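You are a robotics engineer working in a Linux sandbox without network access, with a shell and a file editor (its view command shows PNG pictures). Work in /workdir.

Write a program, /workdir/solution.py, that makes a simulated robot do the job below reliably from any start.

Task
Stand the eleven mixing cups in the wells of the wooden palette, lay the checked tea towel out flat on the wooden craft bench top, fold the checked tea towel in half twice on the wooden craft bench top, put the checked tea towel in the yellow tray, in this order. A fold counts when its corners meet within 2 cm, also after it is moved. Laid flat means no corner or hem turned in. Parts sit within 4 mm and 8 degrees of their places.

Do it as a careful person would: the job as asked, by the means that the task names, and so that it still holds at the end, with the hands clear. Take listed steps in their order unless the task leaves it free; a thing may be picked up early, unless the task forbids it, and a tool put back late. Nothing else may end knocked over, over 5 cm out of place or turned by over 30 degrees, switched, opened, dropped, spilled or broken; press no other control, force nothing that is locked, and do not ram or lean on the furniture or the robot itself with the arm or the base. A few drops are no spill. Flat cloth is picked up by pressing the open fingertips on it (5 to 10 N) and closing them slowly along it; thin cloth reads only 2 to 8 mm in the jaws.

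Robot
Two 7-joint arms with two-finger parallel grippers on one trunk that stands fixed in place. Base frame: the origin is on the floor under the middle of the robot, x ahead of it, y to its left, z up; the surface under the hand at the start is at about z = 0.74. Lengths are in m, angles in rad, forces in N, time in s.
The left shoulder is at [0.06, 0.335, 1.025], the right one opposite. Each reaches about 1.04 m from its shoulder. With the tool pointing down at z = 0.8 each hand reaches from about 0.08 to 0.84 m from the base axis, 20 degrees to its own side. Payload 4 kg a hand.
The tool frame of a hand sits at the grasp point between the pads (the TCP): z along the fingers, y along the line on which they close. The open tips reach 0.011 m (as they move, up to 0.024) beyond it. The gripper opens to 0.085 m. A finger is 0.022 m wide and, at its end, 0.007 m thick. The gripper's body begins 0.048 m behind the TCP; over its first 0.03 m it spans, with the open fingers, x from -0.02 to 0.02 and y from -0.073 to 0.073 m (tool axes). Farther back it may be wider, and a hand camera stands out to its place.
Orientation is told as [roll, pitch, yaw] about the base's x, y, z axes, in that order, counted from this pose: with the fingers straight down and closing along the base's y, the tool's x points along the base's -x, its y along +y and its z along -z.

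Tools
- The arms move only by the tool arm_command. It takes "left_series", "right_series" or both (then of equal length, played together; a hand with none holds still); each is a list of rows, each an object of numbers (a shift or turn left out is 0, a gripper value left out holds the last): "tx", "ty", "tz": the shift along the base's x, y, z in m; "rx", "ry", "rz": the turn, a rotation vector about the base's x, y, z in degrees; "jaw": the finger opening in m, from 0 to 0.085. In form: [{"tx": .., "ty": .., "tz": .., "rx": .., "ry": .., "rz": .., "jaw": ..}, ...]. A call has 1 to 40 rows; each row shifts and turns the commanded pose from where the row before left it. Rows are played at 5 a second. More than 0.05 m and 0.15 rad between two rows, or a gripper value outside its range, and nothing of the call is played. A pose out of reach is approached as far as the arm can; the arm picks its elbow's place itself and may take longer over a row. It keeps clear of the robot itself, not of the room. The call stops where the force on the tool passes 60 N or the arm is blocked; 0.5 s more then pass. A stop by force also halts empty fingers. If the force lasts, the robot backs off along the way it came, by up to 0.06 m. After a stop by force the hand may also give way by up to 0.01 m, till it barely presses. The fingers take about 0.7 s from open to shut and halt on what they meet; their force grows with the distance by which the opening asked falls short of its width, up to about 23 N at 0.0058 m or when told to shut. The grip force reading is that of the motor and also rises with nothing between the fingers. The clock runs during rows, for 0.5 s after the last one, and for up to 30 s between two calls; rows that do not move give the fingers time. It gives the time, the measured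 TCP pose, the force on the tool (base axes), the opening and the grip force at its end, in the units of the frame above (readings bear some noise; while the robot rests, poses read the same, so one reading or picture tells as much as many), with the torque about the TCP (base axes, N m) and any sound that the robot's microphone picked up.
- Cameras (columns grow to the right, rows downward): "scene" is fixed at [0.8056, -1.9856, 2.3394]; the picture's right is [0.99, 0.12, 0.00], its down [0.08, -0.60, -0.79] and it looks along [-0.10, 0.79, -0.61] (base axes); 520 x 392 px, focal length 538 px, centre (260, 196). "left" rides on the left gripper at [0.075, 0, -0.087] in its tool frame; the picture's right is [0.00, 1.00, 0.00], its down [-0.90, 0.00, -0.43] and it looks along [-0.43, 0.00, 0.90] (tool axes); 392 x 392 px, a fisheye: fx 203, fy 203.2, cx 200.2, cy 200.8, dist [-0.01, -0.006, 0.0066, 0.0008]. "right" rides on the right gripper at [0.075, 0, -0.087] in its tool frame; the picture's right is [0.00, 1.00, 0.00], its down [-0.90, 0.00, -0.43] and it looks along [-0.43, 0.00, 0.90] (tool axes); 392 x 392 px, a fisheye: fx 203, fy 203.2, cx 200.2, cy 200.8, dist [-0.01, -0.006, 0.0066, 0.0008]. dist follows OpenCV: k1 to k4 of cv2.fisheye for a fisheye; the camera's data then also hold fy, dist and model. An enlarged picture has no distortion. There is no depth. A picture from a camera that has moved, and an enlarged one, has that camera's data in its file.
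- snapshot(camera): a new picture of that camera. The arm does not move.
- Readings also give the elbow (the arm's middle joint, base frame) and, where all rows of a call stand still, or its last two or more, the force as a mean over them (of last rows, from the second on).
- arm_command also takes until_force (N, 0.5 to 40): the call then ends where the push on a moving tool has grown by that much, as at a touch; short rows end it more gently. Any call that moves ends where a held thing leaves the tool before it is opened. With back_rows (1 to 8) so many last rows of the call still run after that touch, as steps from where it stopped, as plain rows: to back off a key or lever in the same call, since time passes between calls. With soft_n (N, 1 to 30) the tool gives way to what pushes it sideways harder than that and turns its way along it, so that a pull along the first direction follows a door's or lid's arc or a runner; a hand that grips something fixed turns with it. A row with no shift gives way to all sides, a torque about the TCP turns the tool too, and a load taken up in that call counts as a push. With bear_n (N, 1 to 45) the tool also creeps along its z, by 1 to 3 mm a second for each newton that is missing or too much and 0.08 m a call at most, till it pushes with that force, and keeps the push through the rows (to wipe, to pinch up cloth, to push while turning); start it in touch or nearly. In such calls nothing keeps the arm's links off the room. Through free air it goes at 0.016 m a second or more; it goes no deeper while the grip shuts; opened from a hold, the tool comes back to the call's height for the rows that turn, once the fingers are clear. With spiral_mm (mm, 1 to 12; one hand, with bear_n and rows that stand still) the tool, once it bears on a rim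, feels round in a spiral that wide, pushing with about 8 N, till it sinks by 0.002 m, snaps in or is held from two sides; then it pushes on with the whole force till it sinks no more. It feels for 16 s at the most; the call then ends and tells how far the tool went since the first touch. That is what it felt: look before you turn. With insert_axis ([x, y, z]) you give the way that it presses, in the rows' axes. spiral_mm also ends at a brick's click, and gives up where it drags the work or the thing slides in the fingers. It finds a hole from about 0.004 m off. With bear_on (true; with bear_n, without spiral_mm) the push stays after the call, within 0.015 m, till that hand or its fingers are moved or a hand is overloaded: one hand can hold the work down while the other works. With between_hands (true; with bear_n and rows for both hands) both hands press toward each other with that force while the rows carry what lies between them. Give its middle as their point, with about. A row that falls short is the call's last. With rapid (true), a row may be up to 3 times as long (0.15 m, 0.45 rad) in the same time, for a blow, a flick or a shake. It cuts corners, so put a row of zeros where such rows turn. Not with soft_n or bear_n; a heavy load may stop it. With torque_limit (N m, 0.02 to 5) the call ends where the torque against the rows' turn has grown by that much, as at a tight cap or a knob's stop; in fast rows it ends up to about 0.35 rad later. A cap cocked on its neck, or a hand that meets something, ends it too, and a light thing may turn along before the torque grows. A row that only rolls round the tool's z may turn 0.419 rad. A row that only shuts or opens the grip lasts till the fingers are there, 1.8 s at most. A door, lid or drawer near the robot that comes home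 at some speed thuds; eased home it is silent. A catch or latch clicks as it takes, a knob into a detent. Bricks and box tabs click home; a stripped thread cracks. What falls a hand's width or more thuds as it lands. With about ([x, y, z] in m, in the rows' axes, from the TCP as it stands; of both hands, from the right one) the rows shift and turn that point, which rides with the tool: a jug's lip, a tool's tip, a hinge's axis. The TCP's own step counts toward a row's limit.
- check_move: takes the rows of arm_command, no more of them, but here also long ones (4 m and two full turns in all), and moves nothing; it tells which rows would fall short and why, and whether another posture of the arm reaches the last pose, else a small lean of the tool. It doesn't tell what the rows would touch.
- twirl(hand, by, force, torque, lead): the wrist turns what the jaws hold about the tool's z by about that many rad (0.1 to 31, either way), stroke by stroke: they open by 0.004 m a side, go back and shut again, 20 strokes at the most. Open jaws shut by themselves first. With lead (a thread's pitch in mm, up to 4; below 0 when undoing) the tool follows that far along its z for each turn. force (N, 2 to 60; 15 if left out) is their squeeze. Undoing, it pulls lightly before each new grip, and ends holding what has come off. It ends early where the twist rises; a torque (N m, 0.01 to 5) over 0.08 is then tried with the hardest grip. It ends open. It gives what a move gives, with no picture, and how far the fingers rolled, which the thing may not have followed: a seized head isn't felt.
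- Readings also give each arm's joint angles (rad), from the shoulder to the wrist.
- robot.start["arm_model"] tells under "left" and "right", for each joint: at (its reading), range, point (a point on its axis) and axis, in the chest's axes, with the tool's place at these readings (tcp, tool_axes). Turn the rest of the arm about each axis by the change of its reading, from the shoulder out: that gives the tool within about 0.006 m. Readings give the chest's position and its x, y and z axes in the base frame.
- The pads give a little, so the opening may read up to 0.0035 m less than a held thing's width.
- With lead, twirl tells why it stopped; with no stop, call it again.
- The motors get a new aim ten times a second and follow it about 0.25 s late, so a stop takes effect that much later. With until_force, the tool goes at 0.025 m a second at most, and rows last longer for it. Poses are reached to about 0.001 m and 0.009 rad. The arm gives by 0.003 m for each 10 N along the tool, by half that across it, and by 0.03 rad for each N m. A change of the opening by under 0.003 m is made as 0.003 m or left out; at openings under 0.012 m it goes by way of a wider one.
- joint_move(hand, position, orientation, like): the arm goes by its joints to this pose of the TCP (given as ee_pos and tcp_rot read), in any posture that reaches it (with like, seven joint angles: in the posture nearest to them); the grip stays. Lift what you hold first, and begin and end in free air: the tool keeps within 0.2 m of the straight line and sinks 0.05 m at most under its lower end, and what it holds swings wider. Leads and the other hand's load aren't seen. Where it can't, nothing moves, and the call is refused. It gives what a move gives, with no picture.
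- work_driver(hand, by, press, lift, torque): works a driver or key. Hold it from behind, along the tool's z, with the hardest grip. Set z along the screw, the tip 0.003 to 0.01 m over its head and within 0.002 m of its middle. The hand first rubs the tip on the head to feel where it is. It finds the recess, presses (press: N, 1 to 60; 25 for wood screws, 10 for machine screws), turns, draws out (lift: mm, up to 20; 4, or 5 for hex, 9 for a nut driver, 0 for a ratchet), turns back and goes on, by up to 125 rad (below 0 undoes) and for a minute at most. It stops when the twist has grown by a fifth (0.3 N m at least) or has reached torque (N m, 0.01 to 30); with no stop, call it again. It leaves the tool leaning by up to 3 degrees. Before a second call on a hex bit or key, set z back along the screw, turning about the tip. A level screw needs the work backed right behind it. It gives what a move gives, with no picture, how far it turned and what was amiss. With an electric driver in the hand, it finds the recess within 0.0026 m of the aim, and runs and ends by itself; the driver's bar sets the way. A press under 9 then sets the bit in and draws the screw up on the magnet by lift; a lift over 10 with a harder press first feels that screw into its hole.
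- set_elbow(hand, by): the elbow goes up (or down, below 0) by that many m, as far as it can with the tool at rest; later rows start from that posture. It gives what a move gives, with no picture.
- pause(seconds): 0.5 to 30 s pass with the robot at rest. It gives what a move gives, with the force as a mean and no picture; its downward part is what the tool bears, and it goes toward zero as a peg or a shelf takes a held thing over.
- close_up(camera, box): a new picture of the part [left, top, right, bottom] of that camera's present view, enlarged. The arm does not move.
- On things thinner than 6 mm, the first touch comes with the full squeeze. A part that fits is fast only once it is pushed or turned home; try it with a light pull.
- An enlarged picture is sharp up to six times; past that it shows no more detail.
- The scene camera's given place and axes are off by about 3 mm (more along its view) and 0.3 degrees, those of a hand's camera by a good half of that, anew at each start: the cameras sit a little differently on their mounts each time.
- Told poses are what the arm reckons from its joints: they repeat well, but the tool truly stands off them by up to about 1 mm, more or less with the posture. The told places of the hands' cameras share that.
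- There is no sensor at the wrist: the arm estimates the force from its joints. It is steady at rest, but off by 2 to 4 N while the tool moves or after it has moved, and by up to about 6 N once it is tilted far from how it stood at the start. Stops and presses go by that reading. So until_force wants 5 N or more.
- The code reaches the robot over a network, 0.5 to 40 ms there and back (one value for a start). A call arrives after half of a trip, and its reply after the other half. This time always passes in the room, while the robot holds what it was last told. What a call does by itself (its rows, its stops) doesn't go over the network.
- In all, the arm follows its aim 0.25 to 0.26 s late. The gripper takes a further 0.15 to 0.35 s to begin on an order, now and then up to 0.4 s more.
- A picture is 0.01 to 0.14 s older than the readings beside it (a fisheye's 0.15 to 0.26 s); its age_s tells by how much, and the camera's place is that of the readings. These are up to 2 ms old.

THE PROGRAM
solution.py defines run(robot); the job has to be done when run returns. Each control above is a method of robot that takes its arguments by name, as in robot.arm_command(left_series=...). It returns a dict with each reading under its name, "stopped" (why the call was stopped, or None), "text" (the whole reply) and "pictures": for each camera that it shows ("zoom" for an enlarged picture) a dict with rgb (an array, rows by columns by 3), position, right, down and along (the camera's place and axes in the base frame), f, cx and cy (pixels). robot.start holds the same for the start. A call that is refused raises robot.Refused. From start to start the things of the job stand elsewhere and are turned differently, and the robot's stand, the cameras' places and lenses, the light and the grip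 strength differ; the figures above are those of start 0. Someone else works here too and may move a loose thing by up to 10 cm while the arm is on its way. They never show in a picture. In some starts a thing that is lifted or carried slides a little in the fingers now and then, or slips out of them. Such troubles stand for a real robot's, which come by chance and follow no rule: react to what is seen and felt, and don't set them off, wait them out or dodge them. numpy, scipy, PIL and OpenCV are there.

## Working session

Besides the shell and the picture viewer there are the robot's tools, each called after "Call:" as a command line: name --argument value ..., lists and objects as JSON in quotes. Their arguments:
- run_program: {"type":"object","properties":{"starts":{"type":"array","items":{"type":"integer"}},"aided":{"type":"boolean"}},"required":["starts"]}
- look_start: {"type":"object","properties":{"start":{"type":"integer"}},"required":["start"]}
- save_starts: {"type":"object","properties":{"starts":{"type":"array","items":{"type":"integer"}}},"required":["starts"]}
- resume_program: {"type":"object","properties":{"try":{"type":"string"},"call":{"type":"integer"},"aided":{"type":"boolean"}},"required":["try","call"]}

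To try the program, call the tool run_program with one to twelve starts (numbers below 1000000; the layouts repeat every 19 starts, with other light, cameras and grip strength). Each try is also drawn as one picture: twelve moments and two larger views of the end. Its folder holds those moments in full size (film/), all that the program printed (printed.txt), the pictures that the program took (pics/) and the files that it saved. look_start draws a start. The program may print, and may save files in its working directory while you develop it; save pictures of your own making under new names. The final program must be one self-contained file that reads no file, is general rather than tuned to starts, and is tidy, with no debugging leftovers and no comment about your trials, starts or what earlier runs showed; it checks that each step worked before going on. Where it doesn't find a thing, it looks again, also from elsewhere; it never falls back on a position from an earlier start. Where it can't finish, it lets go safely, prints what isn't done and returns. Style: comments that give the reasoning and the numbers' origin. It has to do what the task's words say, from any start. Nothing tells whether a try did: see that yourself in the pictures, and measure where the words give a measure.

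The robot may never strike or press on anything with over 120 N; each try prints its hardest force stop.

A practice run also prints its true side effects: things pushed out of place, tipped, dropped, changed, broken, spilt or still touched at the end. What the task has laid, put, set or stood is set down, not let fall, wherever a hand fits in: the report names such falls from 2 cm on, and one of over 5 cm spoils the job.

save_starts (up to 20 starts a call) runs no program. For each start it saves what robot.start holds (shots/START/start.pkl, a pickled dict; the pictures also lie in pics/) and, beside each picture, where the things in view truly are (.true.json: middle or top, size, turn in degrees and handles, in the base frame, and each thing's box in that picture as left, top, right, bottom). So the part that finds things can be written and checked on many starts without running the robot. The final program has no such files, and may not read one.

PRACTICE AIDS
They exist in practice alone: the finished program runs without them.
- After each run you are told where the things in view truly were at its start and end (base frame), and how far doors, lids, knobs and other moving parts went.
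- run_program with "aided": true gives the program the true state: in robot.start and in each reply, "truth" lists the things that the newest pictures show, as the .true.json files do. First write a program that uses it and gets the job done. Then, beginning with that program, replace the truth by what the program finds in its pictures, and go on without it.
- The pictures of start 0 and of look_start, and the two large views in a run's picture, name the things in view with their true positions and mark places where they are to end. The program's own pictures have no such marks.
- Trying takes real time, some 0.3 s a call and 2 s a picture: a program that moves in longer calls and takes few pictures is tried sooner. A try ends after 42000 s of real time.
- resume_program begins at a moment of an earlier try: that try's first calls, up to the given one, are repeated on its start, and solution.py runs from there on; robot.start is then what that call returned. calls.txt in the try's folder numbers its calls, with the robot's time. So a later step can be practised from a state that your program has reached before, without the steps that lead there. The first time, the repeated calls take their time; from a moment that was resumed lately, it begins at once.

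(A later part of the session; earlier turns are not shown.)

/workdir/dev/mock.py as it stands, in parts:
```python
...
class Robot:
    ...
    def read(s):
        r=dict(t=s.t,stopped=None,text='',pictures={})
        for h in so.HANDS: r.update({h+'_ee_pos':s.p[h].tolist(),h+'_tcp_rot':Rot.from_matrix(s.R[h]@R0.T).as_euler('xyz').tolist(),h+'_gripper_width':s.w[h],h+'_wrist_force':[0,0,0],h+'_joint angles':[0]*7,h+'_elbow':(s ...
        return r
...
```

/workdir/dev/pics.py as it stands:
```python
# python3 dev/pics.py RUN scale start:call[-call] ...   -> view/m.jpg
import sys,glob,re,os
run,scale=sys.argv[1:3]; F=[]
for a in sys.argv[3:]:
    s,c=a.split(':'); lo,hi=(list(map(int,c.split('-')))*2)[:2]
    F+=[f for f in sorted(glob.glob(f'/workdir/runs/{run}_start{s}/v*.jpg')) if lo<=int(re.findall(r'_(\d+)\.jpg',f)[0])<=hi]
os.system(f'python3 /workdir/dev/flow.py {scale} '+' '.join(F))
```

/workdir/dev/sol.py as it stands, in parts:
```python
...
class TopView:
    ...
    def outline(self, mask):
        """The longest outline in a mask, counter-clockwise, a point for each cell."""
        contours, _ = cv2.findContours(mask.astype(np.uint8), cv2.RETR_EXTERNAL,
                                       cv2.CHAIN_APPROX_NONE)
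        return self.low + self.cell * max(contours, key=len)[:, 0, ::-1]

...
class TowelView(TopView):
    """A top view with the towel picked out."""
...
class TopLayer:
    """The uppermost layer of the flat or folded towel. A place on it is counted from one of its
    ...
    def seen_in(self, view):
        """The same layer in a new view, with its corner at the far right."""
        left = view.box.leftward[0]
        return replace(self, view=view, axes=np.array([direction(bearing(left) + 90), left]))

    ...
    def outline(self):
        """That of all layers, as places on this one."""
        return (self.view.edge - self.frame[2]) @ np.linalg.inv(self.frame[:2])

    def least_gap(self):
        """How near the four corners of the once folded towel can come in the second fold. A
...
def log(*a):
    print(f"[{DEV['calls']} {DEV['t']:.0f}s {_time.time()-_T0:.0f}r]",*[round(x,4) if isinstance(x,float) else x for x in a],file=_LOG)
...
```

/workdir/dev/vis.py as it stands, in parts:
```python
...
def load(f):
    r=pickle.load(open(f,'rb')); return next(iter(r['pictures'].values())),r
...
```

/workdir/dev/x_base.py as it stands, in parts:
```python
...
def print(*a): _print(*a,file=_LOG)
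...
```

View /workdir/view/m.jpg

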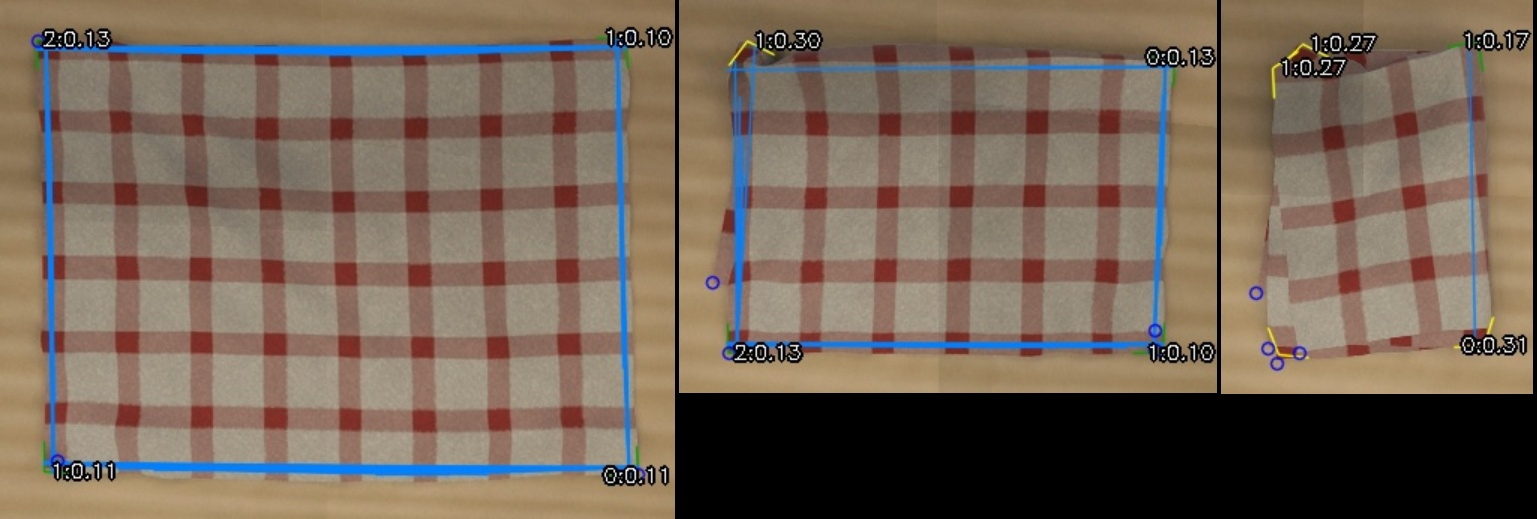

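```bash
cd /workdir && python3 dev/pics.py 080 1.3 708:105-111 ; ls runs/080_start708/film runs/080_start708/pics | head -40; sed -n 95,105p runs/080_start708/calls.txt | cut -c1-200
```

```text
(343, 469, 3)
runs/080_start708/film:
00_747s.png
01_747s.png
02_787s.png
03_787s.png
04_828s.png
05_828s.png
06_875s.png
07_875s.png
08_923s.png
09_923s.png
10_930s.png
11_930s.png

runs/080_start708/pics:
601_zoom.json
601_zoom.png
604_right.json
604_right.png
607_left.json
607_left.png
611_right.json
611_right.png
614_right.json
614_right.png
618_left.json
618_left.png
622_left.json
622_left.png
625_left.json
625_left.png
634_left.json
634_left.png
638_right.json
638_right.png
639_zoom.json
639_zoom.png
640_zoom.json
640_zoom.png
641_zoom.json
95 110.8 s arm_command
96 112.0 s pause
97 112.0 s close_up
98 114.2 s arm_command
99 115.4 s pause
100 115.4 s close_up
101 116.8 s arm_command
102 118.7 s arm_command
103 120.2 s arm_command
104 121.1 s arm_command
105 123.5 s arm_command
```

View /workdir/view/m.jpg

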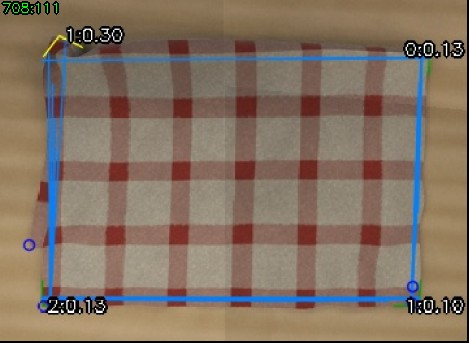

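```bash
cd /workdir && grep -h -A1 "RESULT \[.*share 0\.[45]" runs/074*/log.txt runs/07[5-9]*/log.txt runs/080*/log.txt | grep -v '^--' | paste - - | sed 's/\[[0-9]* [0-9]*s [0-9]*r\]//g' | cut -c1-140; python3 dev/folds.py 074 | cut -c1-220 | head -90
```

```text
 RESULT [ 2. 11.] share 0.517 body [4. 4.] box [ 6. 10.]	   strip longer 0.2 leftward 2.9
 RESULT [16. 25.] share 0.51 body [-2.  8.] box [ 3. 17.]	 TROUBLE the corners of the first fold do not meet
 RESULT [ 8. 19.] share 0.513 body [1. 6.] box [ 4. 12.]	   strip longer -2.7 leftward 7.4
 RESULT [ 8. 15.] share 0.513 body [5. 0.] box [ 7. 11.]	   strip longer -0.6 leftward 5.3
 RESULT [ 6. 12.] share 0.514 body [4. 2.] box [ 6. 10.]	   strip longer 1.0 leftward -2.2
 RESULT [25. 39.] share 0.528 body [3. 8.] box [12. 19.]	 TROUBLE the corners of the first fold do not meet
 RESULT [23. 34.] share 0.517 body [2. 5.] box [ 8. 13.]	   strip longer -1.6 leftward 16.5
 RESULT [ 5. 10.] share 0.523 body [5. 6.] box [ 6. 13.]	   strip longer -1.7 leftward -2.2
 RESULT [17. 54.] share 0.52 body [3. 6.] box [ 6. 12.]	   strip longer -1.5 leftward -13.4
 RESULT [13. 29.] share 0.516 body [4. 3.] box [7. 8.]	   strip longer 0.6 leftward -6.3
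 RESULT [ 7. 13.] share 0.51 body [ 5. -1.] box [7. 7.]	   strip longer -0.7 leftward -2.4
 RESULT [11. 21.] share 0.516 body [6. 1.] box [ 8. 12.]	   strip longer -0.1 leftward 3.7
 RESULT [19. 35.] share 0.519 body [1. 8.] box [ 5. 17.]	 TROUBLE the corners of the first fold do not meet
 RESULT [17. 31.] share 0.517 body [5. 1.] box [ 7. 11.]	   strip longer -1.1 leftward -10.9
 RESULT [ 9. 12.] share 0.521 body [4. 7.] box [ 5. 10.]	   strip longer 0.3 leftward -9.0
 RESULT [11. 12.] share 0.521 body [5. 5.] box [ 7. 14.]	   strip longer 0.0 leftward -5.6
 RESULT [ 9. 22.] share 0.518 body [4. 4.] box [ 8. 14.]	   strip longer 0.5 leftward 9.9
 RESULT [19. 33.] share 0.519 body [0. 8.] box [ 6. 24.]	 TROUBLE the corners of the first fold do not meet
 RESULT [12. 16.] share 0.518 body [2. 5.] box [ 5. 12.]	   strip longer -3.4 leftward -9.7
 RESULT [ 9. 10.] share 0.519 body [5. 3.] box [ 8. 10.]	   strip longer 1.2 leftward -2.3
 RESULT [ 7. 19.] share 0.524 body [6. 5.] box [8. 9.]	   strip longer 1.1 leftward 4.4
 RESULT [11. 23.] share 0.522 body [4. 6.] box [ 6. 11.]	   strip longer -0.4 leftward -10.0
 RESULT [ 7. 19.] share 0.516 body [5. 2.] box [ 7. 12.]	   strip longer 0.7 leftward -2.8
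 RESULT [ 4. 26.] share 0.518 body [5. 3.] box [ 6. 12.]	   strip longer -0.1 leftward 5.5
 RESULT [13. 18.] share 0.524 body [4. 8.] box [ 7. 13.]	   strip longer -0.2 leftward -17.4
 RESULT [11. 15.] share 0.523 body [5. 6.] box [ 7. 10.]	   strip longer -0.3 leftward -9.3
 RESULT [ 8. 11.] share 0.522 body [6. 5.] box [ 8. 14.]	   strip longer 1.1 leftward -4.4
 RESULT [ 5. 13.] share 0.516 body [5. 2.] box [ 7. 11.]	   strip longer -0.6 leftward 0.7
 RESULT [18. 48.] share 0.523 body [ 8. -0.] box [15. 11.]	   strip longer -1.1 skew -0.9
703  348 -90  hang L( -2   5 -2) R(-16  -8  0) | low-top L( -2   1 -1) R( -8  -8 -2) longer 0.2 leftward 2.9
          packet  394 gap  15 est 10.7  1st( -2  -4  7) 2nd( -7 -13  4) 4th( -7  -6  0)  [0.0027, 0.0024] 
          tray    439 gap  18 est 13.2  1st(  0   8  5) 2nd( -9  -7  4) 4th( -2   1 -2) 0.04 
703  801 1 [- hang L( -2 -20  1) R(-21 -20 -10) | low-top L( -4 -15 -2) R( -5 -23 -7) 
703  857 1 [  hang L(-11  -7  2) R(-10 -13 -8) | low-top L( -5  -4 -4) R(  0 -15 -12) longer -2.7 leftward 7.4
          packet  902 gap  37 est 19.0  1st( -7  -9 -6) 2nd(-17 -32 -9) 4th( -3 -11 -9)  [0.0027, 0.0024] 
704  516 90 [ hang L(-30  -5 -2) R(-47   3 -6) | low-top L(-10  -1 -11) R( -8  -2 -2) longer -0.6 leftward 5.3
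          packet  562 gap  24 est 18.4  1st(  3  -4 16) 2nd(  0 -21  0) 4th( -7  -4 -2)  [0.0029, 0.0024] 
704  694 -90  hang L(  5 -12  2) R( 15   0  1) | low-top L(  6 -10 -3) R(  6   2  1) longer 1.0 leftward -2.2
          packet  740 gap  14 est 11.0  1st( -3  -8  7) 2nd( -1  -8  8) 4th(  4   2  1)  [0.0029, 0.0024] 
          tray    785 gap  16 est  9.1  1st( -6  -7 12) 2nd(  0   1  6) 4th(  3   1  1) 0.03 
704 1087 90 [ hang L(-24 -31 -13) R(-49 -29 17) | low-top L(  6 -24 -5) R(-27 -27 -7) 
704 1222 -89  hang L(-29 -25 -12) R( -7 -13  0) | low-top L(-10 -32 -7) R(-12 -18 -7) longer -1.6 leftward 16.5
705  455 0 [- hang L( -1   7 -4) R( -5   9  1) | low-top L( -5   9  0) R( -2   4 -2) longer -1.7 leftward -2.2
          packet  500 gap  18 est 11.5  1st( -9  -9  4) 2nd( -9 -11  2) 4th( -1   5 -1)  [0.0024, 0.0024] 
          tray    545 gap  13 est  3.3  1st( -1  -1  4) 2nd( -8  -6  3) 4th( -2   4 -2) 0.03 
706  644 -90  hang L( 22 -12  5) R( 51 -22  3) | low-top L(  7 -16 -1) R( 34 -42  0) longer -1.5 leftward -13.4
          packet  691 gap  53 est 22.2  1st( 32 -34  9) 2nd( 30 -42 10) 4th( 35 -39  0)  [0.0029, 0.0024] ['  !! check_move  left hand would fall short: row 5 (row 5: t', 'TROUBLE the corners of the folded towel do not m
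706 1015 -90  hang L(-11  10 -5) R(-50  28  5) | low-top L( -4  12 -1) R(-20  19 -8) longer 0.6 leftward -6.3
          packet 1061 gap  27 est 12.0  1st( -8   1 10) 2nd( -9   1  8) 4th(-17  20 -6)  [0.0029, 0.0024] 
          tray   1106 gap  13 est  9.2  1st(  0   9  9) 2nd( -6   1 10) 4th( -3   5 -2) 0.03 
707  425 3 [1 hang L(-24   0 -7) R(-34  10 -6) | low-top L( -6   2 -11) R( -5   3 -3) longer -0.7 leftward -2.4
          packet  471 gap  12 est  8.1  1st( -8   5  7) 2nd( -5   0  2) 4th( -5   1 -1)  [0.0027, 0.002] ['  !! arm_command stopped in row 1 (left hand): the held thin', 'TROUBLE stopped in row 1 (left hand): the held th
          tray    507 gap  28 est 23.5  1st(  0  28  5) 2nd(  2  23  1) 4th( -5   1 -1) 0.04 
707 953 no strip ['TROUBLE the two hands find no room on the towel']
707 978 no strip ['TROUBLE the two hands find no room on the towel']
707 989 no strip ['TROUBLE the two hands find no room on the towel']
707 1000 no strip ['TROUBLE the two hands find no room on the towel']
707 1011 no strip ['TROUBLE the two hands find no room on the towel']
707 1022 no strip ['TROUBLE the two hands find no room on the towel']
707 1033 no strip ['TROUBLE the two hands find no room on the towel']
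707 1044 no strip ['TROUBLE the two hands find no room on the towel']
707 1055 no strip ['TROUBLE the two hands find no room on the towel']
708  363 89 [ hang L(-21  -4  1) R(-33  -8  1) | low-top L(-10   2 -4) R(-16  -5 -13) longer -0.1 leftward 3.7
          packet  409 gap  85 est 28.7  1st(-17  58  9) 2nd(-41  67 13) 4th(-15 -10 -12)  [0.0023, 0.0023] 
708  548 -90  hang L( 14 -14  6) R( 17 -28 -4) | low-top L(  8 -17 -5) R( 18 -30  0) 
708  747 -89  hang L(-11 -10  5) R( 25  -6 -4) | low-top L(  1 -16 -5) R( 24 -19  0) longer -1.1 leftward -10.9
          packet  793 gap  34 est 18.7  1st( 13 -28 14) 2nd( 10 -23 14) 4th( 26 -16  2)  [0.0029, 0.0023] 
709  403 -3 [ hang L(  8  -7  2) R(  9  -9  0) | low-top L(  9  -8 -1) R(  7  -6  2) longer 0.3 leftward -9.0
          packet  449 gap  24 est 25.5  1st( -8 -20  2) 2nd(-12 -19  4) 4th(  7  -5  2)  [0.0024, 0.0021] 
710  491 -89  hang L( -7  -1 -2) R( -6   1  1) | low-top L(-11   3 -1) R(-12   2 -1) longer 0.0 leftward -5.6
          packet  537 gap  15 est 21.2  1st(-11  -4  9) 2nd(-10  -9  1) 4th(-12   2 -1)  [0.0025, 0.002] 
710  623 90 [ hang L(-20  -4 -5) R(-27 -13 11) | low-top L( -2  -2 -9) R(-20  -9  2) longer 0.5 leftward 9.9
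          packet  669 gap  29 est 22.9  1st(  5   1  7) 2nd( -6 -25  0) 4th(-20 -10  0)  [0.0025, 0.0025] 
710  810 -89  hang L(-11  23 -4) R(  6  14 -6) | low-top L(-17  28 -4) R( -3  19  0) 
710  869 -3 [ hang L( -8  14 -3) R(-24  14 -3) | low-top L( -6  15 -3) R( -4  11 -1) longer -3.4 leftward -9.7
          packet  915 gap  13 est 16.3  1st( -6  -1  6) 2nd( -7  -4  2) 4th( -6   9 -1)  [0.0027, 0.002] 
          tray    960 gap  11 est 15.8  1st( -3  -1  5) 2nd( -5  -3  1) 4th( -8   7 -1) 0.04 
711  369 90 [ hang L(-10  -3  1) R(-25  11 -4) | low-top L(-10   2 -2) R( -7   5 -2) longer 1.2 leftward -2.3
          packet  415 gap  19 est 29.2  1st( -3  -6  2) 2nd(  0 -14 -3) 4th( -6   4 -3)  [0.0022, 0.0019] 
711  854 2 [- hang L(-17  -7 -1) R(-20  -8 -2) | low-top L( -6  -3 -1) R( -9 -11 -12) longer 1.1 leftward 4.4
          packet  900 gap  19 est 14.4  1st( -1  -6  3) 2nd( -3 -19 -2) 4th(-10  -9 -8)  [0.0022, 0.0019] 
          tray    945 gap  17 est 15.5  1st(  0   4 -1) 2nd(  0 -13 -3) 4th( -3  -6 -11) 0.03 
712  419 -90  hang L(-35   9  0) R(-15   6 -5) | low-top L(-14  13 -13) R( -5  10 -1) longer -0.4 leftward -10.0
          packet  466 gap  17 est 18.7  1st(-12  -1 10) 2nd( -4   1  1) 4th( -6  10 -2)  [0.0027, 0.0023] ['  !! check_move  left hand would fall short: row 5 (row 5: t', 'TROUBLE the corners of the folded towel do not m
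712  627 -90  hang L(-22   2 -6) R( -5  -7 -3) | low-top L( -9   8 -15) R( -7  -2  0) longer 0.7 leftward -2.8
          packet  673 gap  25 est 24.7  1st(-14 -17  9) 2nd( -9 -23  0) 4th( -6  -3  0)  [0.0027, 0.0023] 
712 1031 -90  hang L(-40 -11 -1) R(-25   3 -5) | low-top L(-15 -16 -14) R( -2  -3  0) longer -0.1 leftward 5.5
          packet 1077 gap  34 est 24.8  1st( -6 -13 15) 2nd(-15 -30  1) 4th( -7  -6  0)  [0.003, 0.0023] 
713  395 -90  hang L( -6 -12  1) R(  6  -9  1) | low-top L( 12 -13 -5) R(  6 -11  0) longer -0.2 leftward -17.4
          packet  440 gap  13 est  9.0  1st(  7  -6  3) 2nd(  2  -9  3) 4th(  5 -12  1)  [0.0028, 0.0024] 
          tray    485 gap  15 est 11.0  1st( 10  11  2) 2nd( 10   9  4) 4th(  8  -4  1) 0.04 
713  676 1 [- hang L( -7  11  0) R( -2  12 -3) | low-top L(-10  11 -2) R( -6   9 -1) longer -0.3 leftward -9.3
          packet  721 gap  17 est 15.4  1st(-10  -6  4) 2nd( -6  -6  0) 4th( -6   9 -2)  [0.0028, 0.0024] 
          tray    766 gap   9 est  5.3  1st( -7   2  5) 2nd( -5   2  2) 4th( -6   3 -1) 0.03 
713 1099 -89  hang L(-13   2 -1) R(  1   8  0) | low-top L(-10   3 -3) R( -6   5  0) longer 1.1 leftward -4.4
          packet 1144 gap  15 est 14.3  1st( -6  -4 10) 2nd( -5 -10  1) 4th( -7   5 -1)  [0.0028, 0.0024] 
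          tray   1189 gap  22 est 16.8  1st(  5  16  6) 2nd( -3  -4  2) 4th( -6   2 -1) 0.04 
714  411 1 [- hang L( -4   1 -4) R(-19   2 -9) | low-top L( -4   2 -1) R( -1   0 -13) longer -0.6 leftward 0.7
          packet  457 gap  14 est  8.9  1st(  0  -9  1) 2nd( -4 -13 -2) 4th( -3   0 -2)  [0.0029, 0.0025] 
          tray    502 gap  16 est 13.4  1st(  2   8  4) 2nd( -4  -7  3) 4th( -2   0 -2) 0.04 
```

```bash
cd /workdir && cat > dev/t_est6.py <<'E'
import sys,pickle; sys.path.insert(0,'/workdir/dev')
import numpy as np, sol as so
so.log=lambda *a:None; so.dev_gap=lambda *a:None
R=pickle.load(open('/tmp/est2_074.pkl','rb'))
f=lambda v:'('+' '.join('%3d'%round(q) for q in v)+')'
D=pickle.load(open('/workdir/runs/080_start708/d005_towel.pkl','rb')); v=so.TowelView(D['pictures'],D['low'],D['high'],D['edge_x'],so.CLOTH_Z+so.LAYER)
L=so.TopLayer(v,None,np.array([1,1]),np.array([so.TOWEL_LENGTH/2,so.TOWEL_WIDTH])).seen_in(v)
C=np.array([t for t in D['truth'] if 'tea towel' in t['name']][0]['own_corners'])[[2,3,0,1]]*1000
for r in R+[dict(name='080    ',S=L,stripC=C)]:
    L=r['S']; S=r['stripC']; u,v=L.outline().T*1000
    prof=[u[(v>a)&(v<a+42)].max()-195.2 for a in range(0,290,42)]
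    side=[(-v[(u>a)&(u<a+30)].min(),v[(u>a)&(u<a+30)].max()-292.8) for a in range(5,160,30)]
    print(r['name'],'L',f(S[0]-S[1]),'R',f(S[3]-S[2]),'crest R..L',f(prof),'right',f([s[0] for s in side]),'left',f([s[1] for s in side]),'%.0f'%(1000*L.least_gap()))
E
cd /tmp; python3 /workdir/dev/t_est6.py
```

```text
703@348 L ( -2   1  -1) R ( -8  -8  -2) crest R..L (  2   2   1   1   2   2   3) right (  3   3   2   1   1   4) left (  0   1   1   0   0   1) 13
703@801 L ( -4 -15  -2) R ( -5 -23  -7) crest R..L ( -2  -3  -3  -1   1   2   5) right ( 21  19  16  13  10   7) left (  2   1   3   1   1   5) 28
703@857 L ( -5  -4  -4) R (  0 -15 -12) crest R..L (  0   0   0   1   2   2   2) right (  9   8   7   6   4   5) left (  1   1   0   0   0   4) 18
704@516 L (-10  -1 -11) R ( -8  -2  -2) crest R..L (  1   3   3   3   2   2   3) right (  2   2   1   0   0   3) left ( -3  -3  -3  -3  -1   2) 15
704@694 L ( -6  10   3) R ( -6  -2  -1) crest R..L (  1   2   1   1   1   2   1) right ( -1   1   0   1   2   4) left (  2   3   2   2   2   5) 8
704@1087 L (  6 -24  -5) R (-27 -27  -7) crest R..L ( 10   7   5   4   2   0  -2) right ( 22  23  20  15  10   8) left ( -4  -5  -2   2   3   3) 21
704@1222 L (-10 -32  -7) R (-12 -18  -7) crest R..L (  3   2   2   1   1   0  -3) right ( 12  11   8   5   4   4) left ( -2  -1   0   0   2   4) 27
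705@455 L ( -5   9   0) R ( -2   4  -2) crest R..L (  2   2   3   3   3   2   3) right (  2   2   0   0   0   2) left (  5   5   3   4   2   4) 8
706@644 L ( -7  16   1) R (-34  42   0) crest R..L (  2   1   1   2   2   3   2) right ( -2  -3   0   0   1   4) left ( 13  11   8   7   6   6) 13
706@1015 L ( -4  12  -1) R (-20  19  -8) crest R..L (  1   1   2   1   3   4   2) right ( -1  -2  -1  -1   1   3) left (  6   5   5   3   3   3) 6
707@425 L ( -6   2 -11) R ( -5   3  -3) crest R..L (  2   4   2   1   4   3   3) right (  2   1   1   0  -2   2) left (  2   2   2   2   1   4) 8
708@363 L (-10   2  -4) R (-16  -5 -13) crest R..L (  4   4   3   3   2   2   2) right (  1   0   0   1   1   3) left ( -3  -3  -2  -1   0   3) 14
708@548 L ( -8  17   5) R (-18  30   0) crest R..L (  3   2   2   0  -1   0  -1) right (  1   0   0  -1   0   0) left ( 22  21  17  15  12   9) 17
708@747 L ( -1  16   5) R (-24  19   0) crest R..L (  1   2   2   3   3   3   2) right ( -6  -4  -4  -3  -2   1) left (  5   4   3   3   2   2) 11
709@403 L ( -9   8   1) R ( -7   6  -2) crest R..L (  3   3   3   3   3   3   2) right ( -1   0   0   1   2   4) left (  9   8   8   6   4   3) 9
710@491 L (-11   3  -1) R (-12   2  -1) crest R..L (  3   1   2   2   3   3   2) right ( -3  -2  -1   0   2   3) left (  3   3   3   3   2   5) 6
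710@623 L ( -2  -2  -9) R (-20  -9   2) crest R..L (  5   5   3   2   2   0  -1) right (  8   9   8   6   5   3) left ( -3  -1   0   0   2   6) 20
710@810 L (-17  28  -4) R ( -3  19   0) crest R..L ( -2   0   2   3   4   4   5) right (  1  -1  -2  -2   1   1) left ( 22  22  16  12   8   5) 8
710@869 L ( -6  15  -3) R ( -4  11  -1) crest R..L (  1   1   2   2   2   2   2) right ( -1   0   1   0   1   5) left ( 10   9   5   5   3   1) 10
711@369 L (-10   2  -2) R ( -7   5  -2) crest R..L (  2   2   2   4   3   2   2) right ( -1   0   0   1   0   1) left (  1   1   1   0   1   2) 8
711@854 L ( -6  -3  -1) R ( -9 -11 -12) crest R..L (  2   3   3   4   3   2   2) right (  7   7   5   5   5   3) left (  1   0   0   0   0   3) 14
712@419 L (-14  13 -13) R ( -5  10  -1) crest R..L (  2   1   2   2   2   2   2) right ( -1  -2  -1  -1  -1   2) left (  9   8   6   6   5   5) 10
712@627 L ( -9   8 -15) R ( -7  -2   0) crest R..L (  2   3   3   3   2   2   2) right ( -1   0   0   1   0   5) left (  4   4   2   2   2   5) 7
712@1031 L (-15 -16 -14) R ( -2  -3   0) crest R..L (  2   3   2   2   2   2   1) right (  4   4   2   1   0   4) left (  0  -1  -1   0   2   6) 15
713@395 L (-12  13   5) R ( -6  11   0) crest R..L (  3   1   1   3   3   3   2) right ( -3  -2  -2  -1   1   1) left ( 13  13  10   8   7   6) 17
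713@676 L (-10  11  -2) R ( -6   9  -1) crest R..L (  3   2   2   3   4   3   2) right (  0   0   0   0   3   4) left (  9   9   7   5   4   4) 9
713@1099 L (-10   3  -3) R ( -6   5   0) crest R..L (  3   2   1   3   3   3   1) right ( -3  -2  -3  -2   0   2) left (  3   4   2   1   2   5) 6
714@411 L ( -4   2  -1) R ( -1   0 -13) crest R..L (  3   3   2   3   2   2   3) right (  1   1   0   0  -1   2) left (  0   0   1   0   1   3) 11
080     L (-13   0 -12) R (-47 -11   0) crest R..L ( 13  10  11  11   9   7   4) right ( -1   9   7   2  -2   4) left ( -2  -3  -1  -2  -1   0) 11
```

```bash
cd /workdir && cat dev/t_over.py; python3 dev/t_over.py 074 | cut -c1-250
```

```text
import sys; sys.argv=['x',sys.argv[1]]; sys.path.insert(0,'/workdir/dev')
from folds import *
for a in A:
    if 'ov' not in a: continue
    L=open(a['dir']+'/log.txt').read().splitlines()
    l=next(l for l in L if '== fold 2' in l and int(l[1:].split()[0])>a['call'])
    v=np.array(re.findall(r'-?\d\.\d*',l.split('fold 2')[1]),float).reshape(4,2)*1000
    F=np.array(re.findall(r'-?\d+\.\d*',a['ov'].split('] [')[1]),float)
    print(a['start'],a['call'],'Lx %.0f Rx %.0f  dx near %.0f far %.0f'%(v[1,0]-v[0,0],v[3,0]-v[2,0],v[2,0]-v[0,0],v[3,0]-v[1,0]),'w near %.0f far %.0f'%(v[0,1]-v[2,1],v[1,1]-v[3,1]),'F',F[[0,3]],F[[1,4]],F[[2,5]])
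print()
for a in A:
    if 'over' not in a: continue
    L=open(a['dir']+'/log.txt').read().splitlines()
    l=next(l for l in L if '== fold 2' in l and int(l[1:].split()[0])>a['call'])
    v=np.array(re.findall(r'-?\d\.\d*',l.split('fold 2')[1]),float).reshape(4,2)*1000
    C=a['res'][0][1]; l,r=order(C); l=l[np.argsort(-a['gripped'][l,2])]
    P=[x for x in a['res'] if 'share 0.2' in x[2] or 'share 0.3' in x[2]][0][1]
    f=lambda V,o:' '.join('(%3d %3d %2d)'%tuple(np.round(q-[*o,741])) for q in V)
    print(a['start'],'%4d'%a['call'],'strip',f(C[l],v[1]),'grip',f(a['gripped'][l],v[1]),'over',f(a['over'][l],v[3]),'end',f(P[l],v[3]),'low',f(P[r],v[3]),a['ov'][8:24])
703 348 Lx 199 Rx 199  dx near -5 far -5 w near 296 far 297 F [0.9 1.1] [-0.5  1.5] [ 0.4 -1. ]
703 857 Lx 196 Rx 193  dx near 0 far -3 w near 296 far 302 F [-1.7  2.9] [-1.   1.1] [-1.8  0.7]
704 516 Lx 197 Rx 197  dx near 6 far 6 w near 293 far 292 F [0.2 1.8] [-1.2  0.5] [1.3 1.6]
704 694 Lx 200 Rx 200  dx near -1 far -1 w near 296 far 292 F [-0.8 -0.7] [-0.2  1.7] [2.4 0.3]
705 455 Lx 198 Rx 196  dx near -1 far -3 w near 296 far 302 F [-0.9 -0.6] [ 1.9 -0.2] [4.3 3.4]
706 644 Lx 195 Rx 197  dx near 0 far 2 w near 297 far 299 F [-1.   1.3] [ 2.6 -1.3] [1.4 1. ]
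706 1015 Lx 198 Rx 195  dx near 3 far 0 w near 296 far 295 F [-3.  -0.7] [ 2.7 -1.5] [ 2.7 -0.1]
707 425 Lx 200 Rx 196  dx near -1 far -5 w near 290 far 291 F [-1.7  1. ] [ 2.  -0.5] [ 0.9 -0.4]
708 363 Lx 198 Rx 200  dx near -5 far -3 w near 294 far 290 F [-10.3   9.5] [-0.7  4.1] [ 1.4 -0.2]
708 747 Lx 200 Rx 200  dx near 0 far -0 w near 293 far 293 F [0.4 1.2] [ 1.2 -0.3] [ 0.7 -1.2]
709 403 Lx 199 Rx 199  dx near -1 far -1 w near 298 far 299 F [-0.4  0.4] [0.2 0.8] [1.4 0.4]
710 491 Lx 199 Rx 200  dx near 3 far 4 w near 299 far 294 F [-2.7  2.6] [0.6 0.6] [ 3.4 -0.3]
710 623 Lx 194 Rx 202  dx near 0 far 8 w near 296 far 294 F [-7.4  6.9] [0.2 1.2] [1.9 2.4]
710 869 Lx 195 Rx 194  dx near 0 far 0 w near 298 far 304 F [ 1.1 -1.6] [0.5 0. ] [2.9 1.6]
711 369 Lx 200 Rx 197  dx near 0 far -3 w near 295 far 294 F [ 0.9 -1.1] [ 0.5 -0.7] [0.2 0.4]
711 854 Lx 200 Rx 200  dx near 2 far 2 w near 295 far 301 F [-0.7 -0.1] [-0.9  1.1] [0.3 1. ]
712 419 Lx 200 Rx 198  dx near 2 far 0 w near 297 far 300 F [0.4 0.8] [0.8 0.5] [ 3.3 -0.8]
712 627 Lx 199 Rx 200  dx near 1 far 2 w near 295 far 293 F [-0.8  1.6] [-0.1  0. ] [ 0.8 -0.3]
712 1031 Lx 197 Rx 200  dx near -5 far -2 w near 299 far 296 F [0.1 1. ] [0.6 0.2] [ 2.3 -1.1]
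713 395 Lx 197 Rx 200  dx near 2 far 5 w near 298 far 302 F [-2.5  1.2] [0.3 0.8] [2.8 1.3]
713 676 Lx 199 Rx 199  dx near 0 far 0 w near 298 far 301 F [ 0.2 -0.5] [1.8 0.3] [ 6.8 -1.9]
713 1099 Lx 199 Rx 201  dx near 1 far 3 w near 298 far 295 F [-0.3  0.9] [-0.1  0.4] [3.8 0.7]
714 411 Lx 196 Rx 199  dx near 1 far 4 w near 295 far 294 F [0.2 0.2] [-1.7  0. ] [-0.2  0.3]

703  348 strip ( -2  -3  1) ( -4  -2  0) grip ( -8  -7 30) ( -5  -9 27) over (-14  35 46) (-11  36 44) end (-12  -5  4) ( -7   4  7) low ( -5   8  0) (-12   2  0) 0.0027, 0.0024] 
703  857 strip ( -2  -4 11) ( -7  -8  7) grip ( -7  -4 32) ( -6 -13 24) over (-17  34 47) (-12  37 37) end (-22 -20  0) (-12   3  3) low ( -5  12  9) ( -8   1  0) 0.0027, 0.0024] 
704  516 strip (  2   2 11) ( -8   0  0) grip ( -2  -6 31) ( -6  -8 27) over (-10  35 47) (-12  37 43) end ( -6 -12  2) ( -4   5 18) low ( -6   9  2) (-14   5  0) 0.0032, 0.0024] 
704  694 strip ( -2  -8  0) ( -8   2  3) grip ( -6  -9 29) ( -4  -8 28) over (-12  34 42) (-10  36 44) end (-10  -2  7) ( -8  -2  8) low ( -4   8  1) ( -8   6  0) 0.0029, 0.0024] 
705  455 strip ( -6   0  0) ( -1  -9  0) grip (-10  -7 28) ( -5 -12 25) over (-15  36 48) (-10  35 40) end (-13  -3  5) (-13  -5  3) low ( -5  11  0) ( -4   6  1) 0.0024, 0.0024] 
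706  644 strip ( -5   2  3) (  2 -14  2) grip ( -8  -7 28) (  2 -20 20) over (-15  36 45) ( -4  35 26) end ( -6   2 10) ( -4  10  9) low (-36  44  0) ( -1   5  0) 0.0029, 0.0024] 
706 1015 strip ( -4   1  2) (  0 -11  3) grip ( -9  -6 30) ( -5 -10 29) over (-15  37 49) (-11  36 43) end ( -9   2 16) (-10   2 14) low (-18  21  0) ( -1   1  6) 0.0029, 0.0024] 
707  425 strip ( -4  -4 11) (-10  -2  0) grip ( -4 -10 28) (-11  -9 27) over (-10  36 42) (-17  37 44) end (-12  -8  3) (-15  -3  8) low (-12  -7  0) ( -7  -8  1) 0.0027, 0.0025] 
708  363 strip ( -1  -2  4) (-11   0  0) grip ( -7  -5 32) (-11  -9 28) over (-19  30 48) (-23  32 45) end (-52  74 25) (-28  65 21) low (-11   7 12) (-26  -3  0) 0.0029, 0.0023] 
708  747 strip (-17   0  7) (-16 -16  2) grip (-14 -10 27) ( -4 -11 27) over (-20  36 45) (-10  36 42) end (-18  -5 14) (-16 -10 14) low (-28  18  0) ( -2   2  2) 0.0029, 0.0023] 
709  403 strip (-10   2  2) ( -1  -6  1) grip (-19  -4 34) (-12  -9 32) over (-27  35 53) (-19  34 45) end (-19  -5  4) (-15  -6  2) low ( -7  14  0) (  0   9  2) 0.0024, 0.0024] 
710  491 strip (-10  -1  0) (  1  -4  1) grip (-11 -10 27) (  0 -11 27) over (-19  35 44) ( -8  35 41) end (-13  -2 10) (-12  -7  2) low (-14   4  0) ( -2   2  1) 0.0025, 0.0025] 
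710  623 strip (  2   0  9) (  0  -2  0) grip (  1  -6 34) (  3 -12 26) over (-10  31 48) ( -6  34 39) end (-14 -14  0) ( -2  12  7) low ( -8  11  0) (-28   1  0) 0.0025, 0.0027] 
710  869 strip ( -4  -2  0) (  2 -16  3) grip ( -8  -8 28) ( -1 -18 22) over (-14  37 46) ( -7  36 33) end (-10   2  7) (-11  -1  3) low (-10  12  0) ( -4   3  1) 0.0027, 0.0025] 
711  369 strip ( -2   0  2) (-12   2  0) grip ( -4  -5 31) (-11  -8 28) over (-10  35 47) (-17  37 45) end ( -9 -10  0) (-12  -2  5) low (-15   8  0) ( -9   4  3) 0.0022, 0.0019] 
711  854 strip (  0  -2  4) ( -6  -5  3) grip ( -6  -6 33) ( -7 -12 27) over (-14  36 46) (-15  38 40) end (-11  -3  6) ( -9  10 11) low ( -8  16  8) (-18   7  0) 0.0022, 0.0019] 
712  419 strip (-19   3  0) ( -5 -10 13) grip (-14  -8 28) ( -3 -14 24) over (-20  36 47) ( -9  36 38) end (-16   5 12) ( -8   7  3) low (-10  16  0) ( -4   6  2) 0.0027, 0.0023] 
712  627 strip ( -9  -6 15) (-18   2  0) grip ( -7  -6 30) (-17  -5 29) over (-13  36 45) (-23  36 47) end (-12  -8  0) (-17  -2  9) low ( -3  15  0) ( -9  12  0) 0.0027, 0.0023] 
712 1031 strip ( -4  -1 14) (-19 -17  0) grip (-18   0 36) (-10  -7 28) over (-23  35 55) (-15  38 46) end (-22 -18  1) (-13  -1 15) low ( -7  12  0) (-14   6  0) 0.003, 0.0019] [
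713  395 strip (-13   0  5) ( -1 -13  0) grip (-12  -9 27) ( -1 -16 22) over (-17  36 44) ( -6  36 31) end (-10   4  3) ( -5   7  3) low (-12  13  0) ( -7   1  1) 0.0028, 0.0024] 
713  676 strip (-11   2  0) ( -1  -9  2) grip (-12  -7 29) ( -5 -13 25) over (-16  36 49) ( -9  36 41) end (-13  -2  6) ( -9  -2  2) low ( -9  13  0) ( -3   4  2) 0.0028, 0.0024] 
713 1099 strip (-11   0  0) ( -1  -3  3) grip (-13  -8 27) ( -5  -9 27) over (-18  38 46) (-10  37 43) end (-12   3 11) (-11  -3  2) low (-13  12  0) ( -6   7  1) 0.0028, 0.0024] 
714  411 strip (  2  -2  1) ( -2   0  0) grip ( -6  -8 29) ( -8  -7 28) over (-12  36 44) (-14  37 46) end ( -8  -3  0) ( -4   1  3) low ( -4  10  2) ( -8  10  0) 0.0029, 0.0025] 
```

```bash
cd /workdir && cat > dev/t_carry.py <<'E'
import sys,glob,re,numpy as np
for run in sys.argv[1:]:
  for d in sorted(glob.glob(f'/workdir/runs/{run}_start*')):
    L=open(d+'/log.txt').read().splitlines()
    for i,l in enumerate(L):
        if '== carry' not in l: continue
        T=lambda l:np.array(eval(re.search(r'\[\[.*\]\]',l).group()))*1000
        pre=next(x for x in L[i::-1] if 'TRUE' in x); C0=T(pre)
        S=[]; extra=''
        for x in L[i+1:]:
            if 'TRUE' in x:
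                S.append(T(x))
                if 'TRUE  [' in x: break
            if 'clamped' in x: extra+=str(re.findall(r'\((0\.\d+),',x))
            if 'ridge' in x: extra+=str(re.findall(r'\), (-?\d+, -?\d+)\)',x))
        # order: by z in the packet is unreliable; use the last strip
        j=next(k for k in range(i,0,-1) if '== fold 2' in L[k]); St=T(next(x for x in L[j::-1] if 'TRUE' in x))
        k=next(k for k in range(j,0,-1) if '== fold 1' in L[k]); Fl=T(next(x for x in L[k::-1] if 'TRUE' in x))
        left=np.argsort(-St[:,1])[:2]; right=np.argsort(-St[:,1])[2:]
        rl=L[next(q for q in range(k,j) if 'ridge' in L[q])]; P=np.array(re.findall(r'array\(\[ *(-?[\d.]+) *, *(-?[\d.]+) *\]',rl),float)*1000
        a=P[0]-P[1]; top=lambda n:(Fl[n,:2]-P[1])@[a[1],-a[0]]>0
        o=[next(n for n in left if not top(n)),next(n for n in left if top(n)),next(n for n in right if top(n)),next(n for n in right if not top(n))]
        f=lambda C:'(%3d %3d %3d)'%tuple(C[[o[0],o[1],o[3]],1]-C[o[2],1])
        print(d[-3:],l.split()[0],f(C0),'|',' '.join(map(f,S)),'| y3 %4d'%(S[-1][o[2],1]-S[-2][o[2],1]) if len(S)>1 else '',extra,'top',re.findall(r'[\d.]+$',pre))
E
python3 dev/t_carry.py 074 073
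```

```text
703 [417 ( -4 -13  -6) | ( -4 -14  -7) (  3 -11  -6) (  3  -1  -1) (  8  -7   1) (  8  -7   1) | y3    0 ['-2, 0', '178, -10']['0.006', '0.0048'] top ['0.763']
704 [763 (-10 -10  -2) | (-10 -10  -2) ( -2  -8  -2) (  3  -8  -2) (  0  -9  -2) (  0  -8  -1) | y3   -1 ['3, 0', '183, -10']['0.0077', '0.0112'] top ['0.761']
705 [523 ( -9 -11   5) | ( -9 -11   5) (  4 -10   5) ( -1  -9   1) ( -1  -7   3) ( -1  -6   4) | y3    0 ['0, 0', '180, -10']['0.0044', '0.0088'] top ['0.761']
706 [1084 (  1   1  20) | (  1   1  20) (  5   1  20) (  3  -4  23) (  9   1   5) (  9   1   5) | y3    0 ['0, 0', '180, -10']['0.0099', '0.0068'] top ['0.759']
707 [494 (  5   0   1) | (  5   1   2) ( 28  23   1) | y3  -15 ['-2, 0', '178, -10'] top ['0.759']
710 [938 ( -1  -4   9) | ( -2  -5   9) ( -1  -4   9) (-10  -6   2) ( -1  -3   8) ( -1  -3   7) | y3    1 ['3, 0', '183, -10']['0.004', '0.0025'] top ['0.767']
711 [923 ( -6 -19  -9) | ( -6 -19  -9) (  2 -17 -11) (  3 -14 -11) (  4 -13  -7) (  4 -13  -6) | y3    0 ['2, 0', '182, -10']['0.0044', '0.003'] top ['0.762']
713 [463 (  3   6  12) | (  3   7  13) ( 14  11  12) ( 13  12   2) ( 14  15   4) ( 13  15   4) | y3   -1 ['2, 0', '182, -10']['0.0076', '0.0128'] top ['0.761']
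713 [744 ( -6  -6   9) | ( -6  -6   9) (  1  -2   9) (  1   2   4) (  2   2   3) (  2   2   3) | y3    0 ['1, 0', '181, -10']['0.0108', '0.0112'] top ['0.762']
713 [1167 ( -4 -10   5) | ( -4 -10   5) ( 12  -9   6) (  8  -3   0) ( 18  -3   3) ( 16  -4   2) | y3    0 ['3, 0', '183, -10']['0.0064', '0.01'] top ['0.762']
714 [480 ( -9 -13   0) | (-10 -14   0) ( -1 -14   0) (  7  -4   4) (  8  -7   0) (  8  -7   0) | y3    0 ['3, 0', '183, -10']['0.0115', '0.0112'] top ['0.769']
614 [77 ( -1  -3   6) | ( -2  -4   5) ( 12   8   5) (  4   3   2) (  4   5   3) (  4   4   3) | y3    1 ['3, 0', '183, -10']['0.0044', '0.0044'] top ['0.76']
```

```bash
cd /workdir && cat > dev/t_inset.py <<'E'
import sys,glob,re,numpy as np
R=[]
T=lambda l:np.array(eval(re.search(r'\[\[.*\]\]',l).group()))*1000
for d in sorted(glob.glob('/workdir/runs/0[2-9]*_start*')):
    try: L=open(d+'/log.txt').read().splitlines()
    except: continue
    for i,l in enumerate(L):
        if '== by hem' not in l: continue
        pre=next((x for x in L[i::-1] if 'TRUE' in x),None)
        if not pre: continue
        C0=T(pre); p=next((x for x in L[i:i+4] if 'pinched' in x),None)
        if not p: continue
        P=np.array(re.findall(r"', array\(\[ *(-?[\d.]+) *, *(-?[\d.]+) *\]",p),float)*1000
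        if len(P)!=2: continue
        fl=re.findall(r'\((0\.\d+), (0\.\d+)\)',l)
        # next views until the next pinch
        after=[]; edge=False
        for x in L[i+2:]:
            if '== edge' in x: edge=True
            if re.search('== (by hem|unravel|fold|press)|TROUBLE',x): break
            if 'TRUE  [' in x: after.append((T(x),float(x.split(']]')[1].split()[0])))
        if not after or after[-1][1]<0.93: continue
        e=(P[0]-P[1])/np.linalg.norm(P[0]-P[1])
        for k in (0,1):
            n=np.argmin(np.linalg.norm(C0[:,:2]-P[k],axis=1)); off=C0[n,:2]-P[k]
            al=off@e*(1 if k==0 else -1); ac=abs(off[0]*e[1]-off[1]*e[0])
            if len(fl)==2 and float(fl[k][1])>0: R.append((d[14:17],d[-3:],al,ac,C0[n,2]-741,after[-1][0][n,2]-741,edge,np.linalg.norm(P[0]-P[1]),fl[k]))
import collections
print(len(R),collections.Counter(r[8] for r in R))
for lo,hi in ((0,22),(22,28),(28,31),(31,33),(33,35),(35,37),(37,41),(41,50),(50,70),(70,200)):
    S=[r for r in R if lo<=r[2]<hi and r[4]<3 and r[8]==('0.04','0.052')]
    print(lo,hi,len(S),sorted(round(r[5]) for r in S))
for lo,hi in ((0,25),(25,28),(28,30),(30,31),(31,32),(32,34),(34,40),(40,100)):
    S=[r for r in R if lo<=r[3]<hi and r[4]<3 and 25<r[2]<45 and r[8]==('0.04','0.052')]
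    print('across',lo,hi,len(S),sorted(round(r[5]) for r in S))
for k in set(r[8] for r in R):
    print(k,sorted(round(r[5]) for r in R if r[8]==k and r[4]<3))
print('edge',sorted(round(r[5]) for r in R if r[6] and r[4]<3)); print('raised before',[(round(r[4]),round(r[5])) for r in R if r[4]>=3])
E
python3 dev/t_inset.py
```

```text
198 Counter({('0.04', '0.052'): 155, ('0.04', '0.049'): 43})
0 22 3 [0, 0, 3]
22 28 5 [0, 0, 1, 2, 3]
28 31 5 [0, 0, 0, 1, 5]
31 33 22 [0, 0, 0, 0, 0, 0, 0, 0, 0, 0, 0, 0, 0, 0, 0, 0, 1, 1, 2, 3, 7, 10]
33 35 32 [0, 0, 0, 0, 0, 0, 0, 0, 0, 0, 0, 0, 0, 0, 0, 0, 0, 0, 0, 0, 0, 0, 0, 0, 0, 0, 0, 1, 1, 1, 5, 6]
35 37 22 [0, 0, 0, 0, 0, 0, 0, 0, 0, 0, 0, 0, 0, 1, 1, 1, 2, 2, 2, 2, 5, 6]
37 41 12 [0, 0, 0, 0, 0, 0, 0, 1, 1, 3, 5, 5]
41 50 2 [0, 0]
50 70 1 [0]
70 200 4 [0, 0, 0, 2]
across 0 25 9 [0, 0, 0, 0, 0, 0, 1, 1, 1]
across 25 28 16 [0, 0, 0, 0, 0, 0, 0, 0, 0, 0, 0, 2, 3, 5, 5, 6]
across 28 30 22 [0, 0, 0, 0, 0, 0, 0, 0, 0, 0, 0, 0, 0, 0, 0, 1, 1, 1, 2, 2, 2, 2]
across 30 31 13 [0, 0, 0, 0, 0, 0, 0, 0, 0, 0, 0, 5, 10]
across 31 32 16 [0, 0, 0, 0, 0, 0, 0, 0, 0, 0, 0, 0, 0, 1, 1, 7]
across 32 34 16 [0, 0, 0, 0, 0, 0, 0, 0, 0, 0, 0, 0, 1, 3, 5, 6]
across 34 40 7 [0, 0, 1, 1, 1, 3, 5]
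across 40 100 0 []
('0.04', '0.049') [0, 0, 0, 0, 0, 0, 0, 0, 0, 0, 0, 0, 0, 0, 0, 0, 0, 0, 0, 0, 0, 0, 0, 0, 0, 0, 0, 0, 1, 1, 1, 3, 3, 10]
('0.04', '0.052') [0, 0, 0, 0, 0, 0, 0, 0, 0, 0, 0, 0, 0, 0, 0, 0, 0, 0, 0, 0, 0, 0, 0, 0, 0, 0, 0, 0, 0, 0, 0, 0, 0, 0, 0, 0, 0, 0, 0, 0, 0, 0, 0, 0, 0, 0, 0, 0, 0, 0, 0, 0, 0, 0, 0, 0, 0, 0, 0, 0, 0, 0, 0, 0, 0, 0, 0, 0, 0, 0, 0, 0, 0, 0, 0, 0, 0, 0, 0, 1, 1, 1, 1, 1, 1, 1, 1, 1, 1, 1, 1, 2, 2, 2, 2, 2, 2, 2, 3, 3, 3, 3, 5, 5, 5, 5, 5, 6, 6, 7, 10, 12]
edge [0, 0, 0, 0, 0, 0, 0, 0, 0, 0, 0, 0, 0, 0, 0, 1]
raised before [(3, 0), (7, 0), (3, 1), (10, 7), (7, 0), (6, 0), (5, 3), (4, 6), (12, 1), (13, 8), (3, 11), (5, 1), (5, 3), (3, 3), (3, 10), (3, 0), (10, 7), (4, 4), (7, 4), (10, 2), (12, 7), (7, 4), (7, 0), (3, 0), (11, 8), (15, 16), (9, 1), (9, 11), (5, 8), (11, 12), (3, 0), (9, 10), (5, 6), (9, 5), (3, 4), (5, 11), (4, 7), (19, 0), (7, 11), (15, 13), (18, 11), (11, 9), (10, 16), (5, 5), (4, 7), (9, 10), (9, 7), (4, 9), (12, 12), (7, 0), (4, 0), (12, 18)]
```

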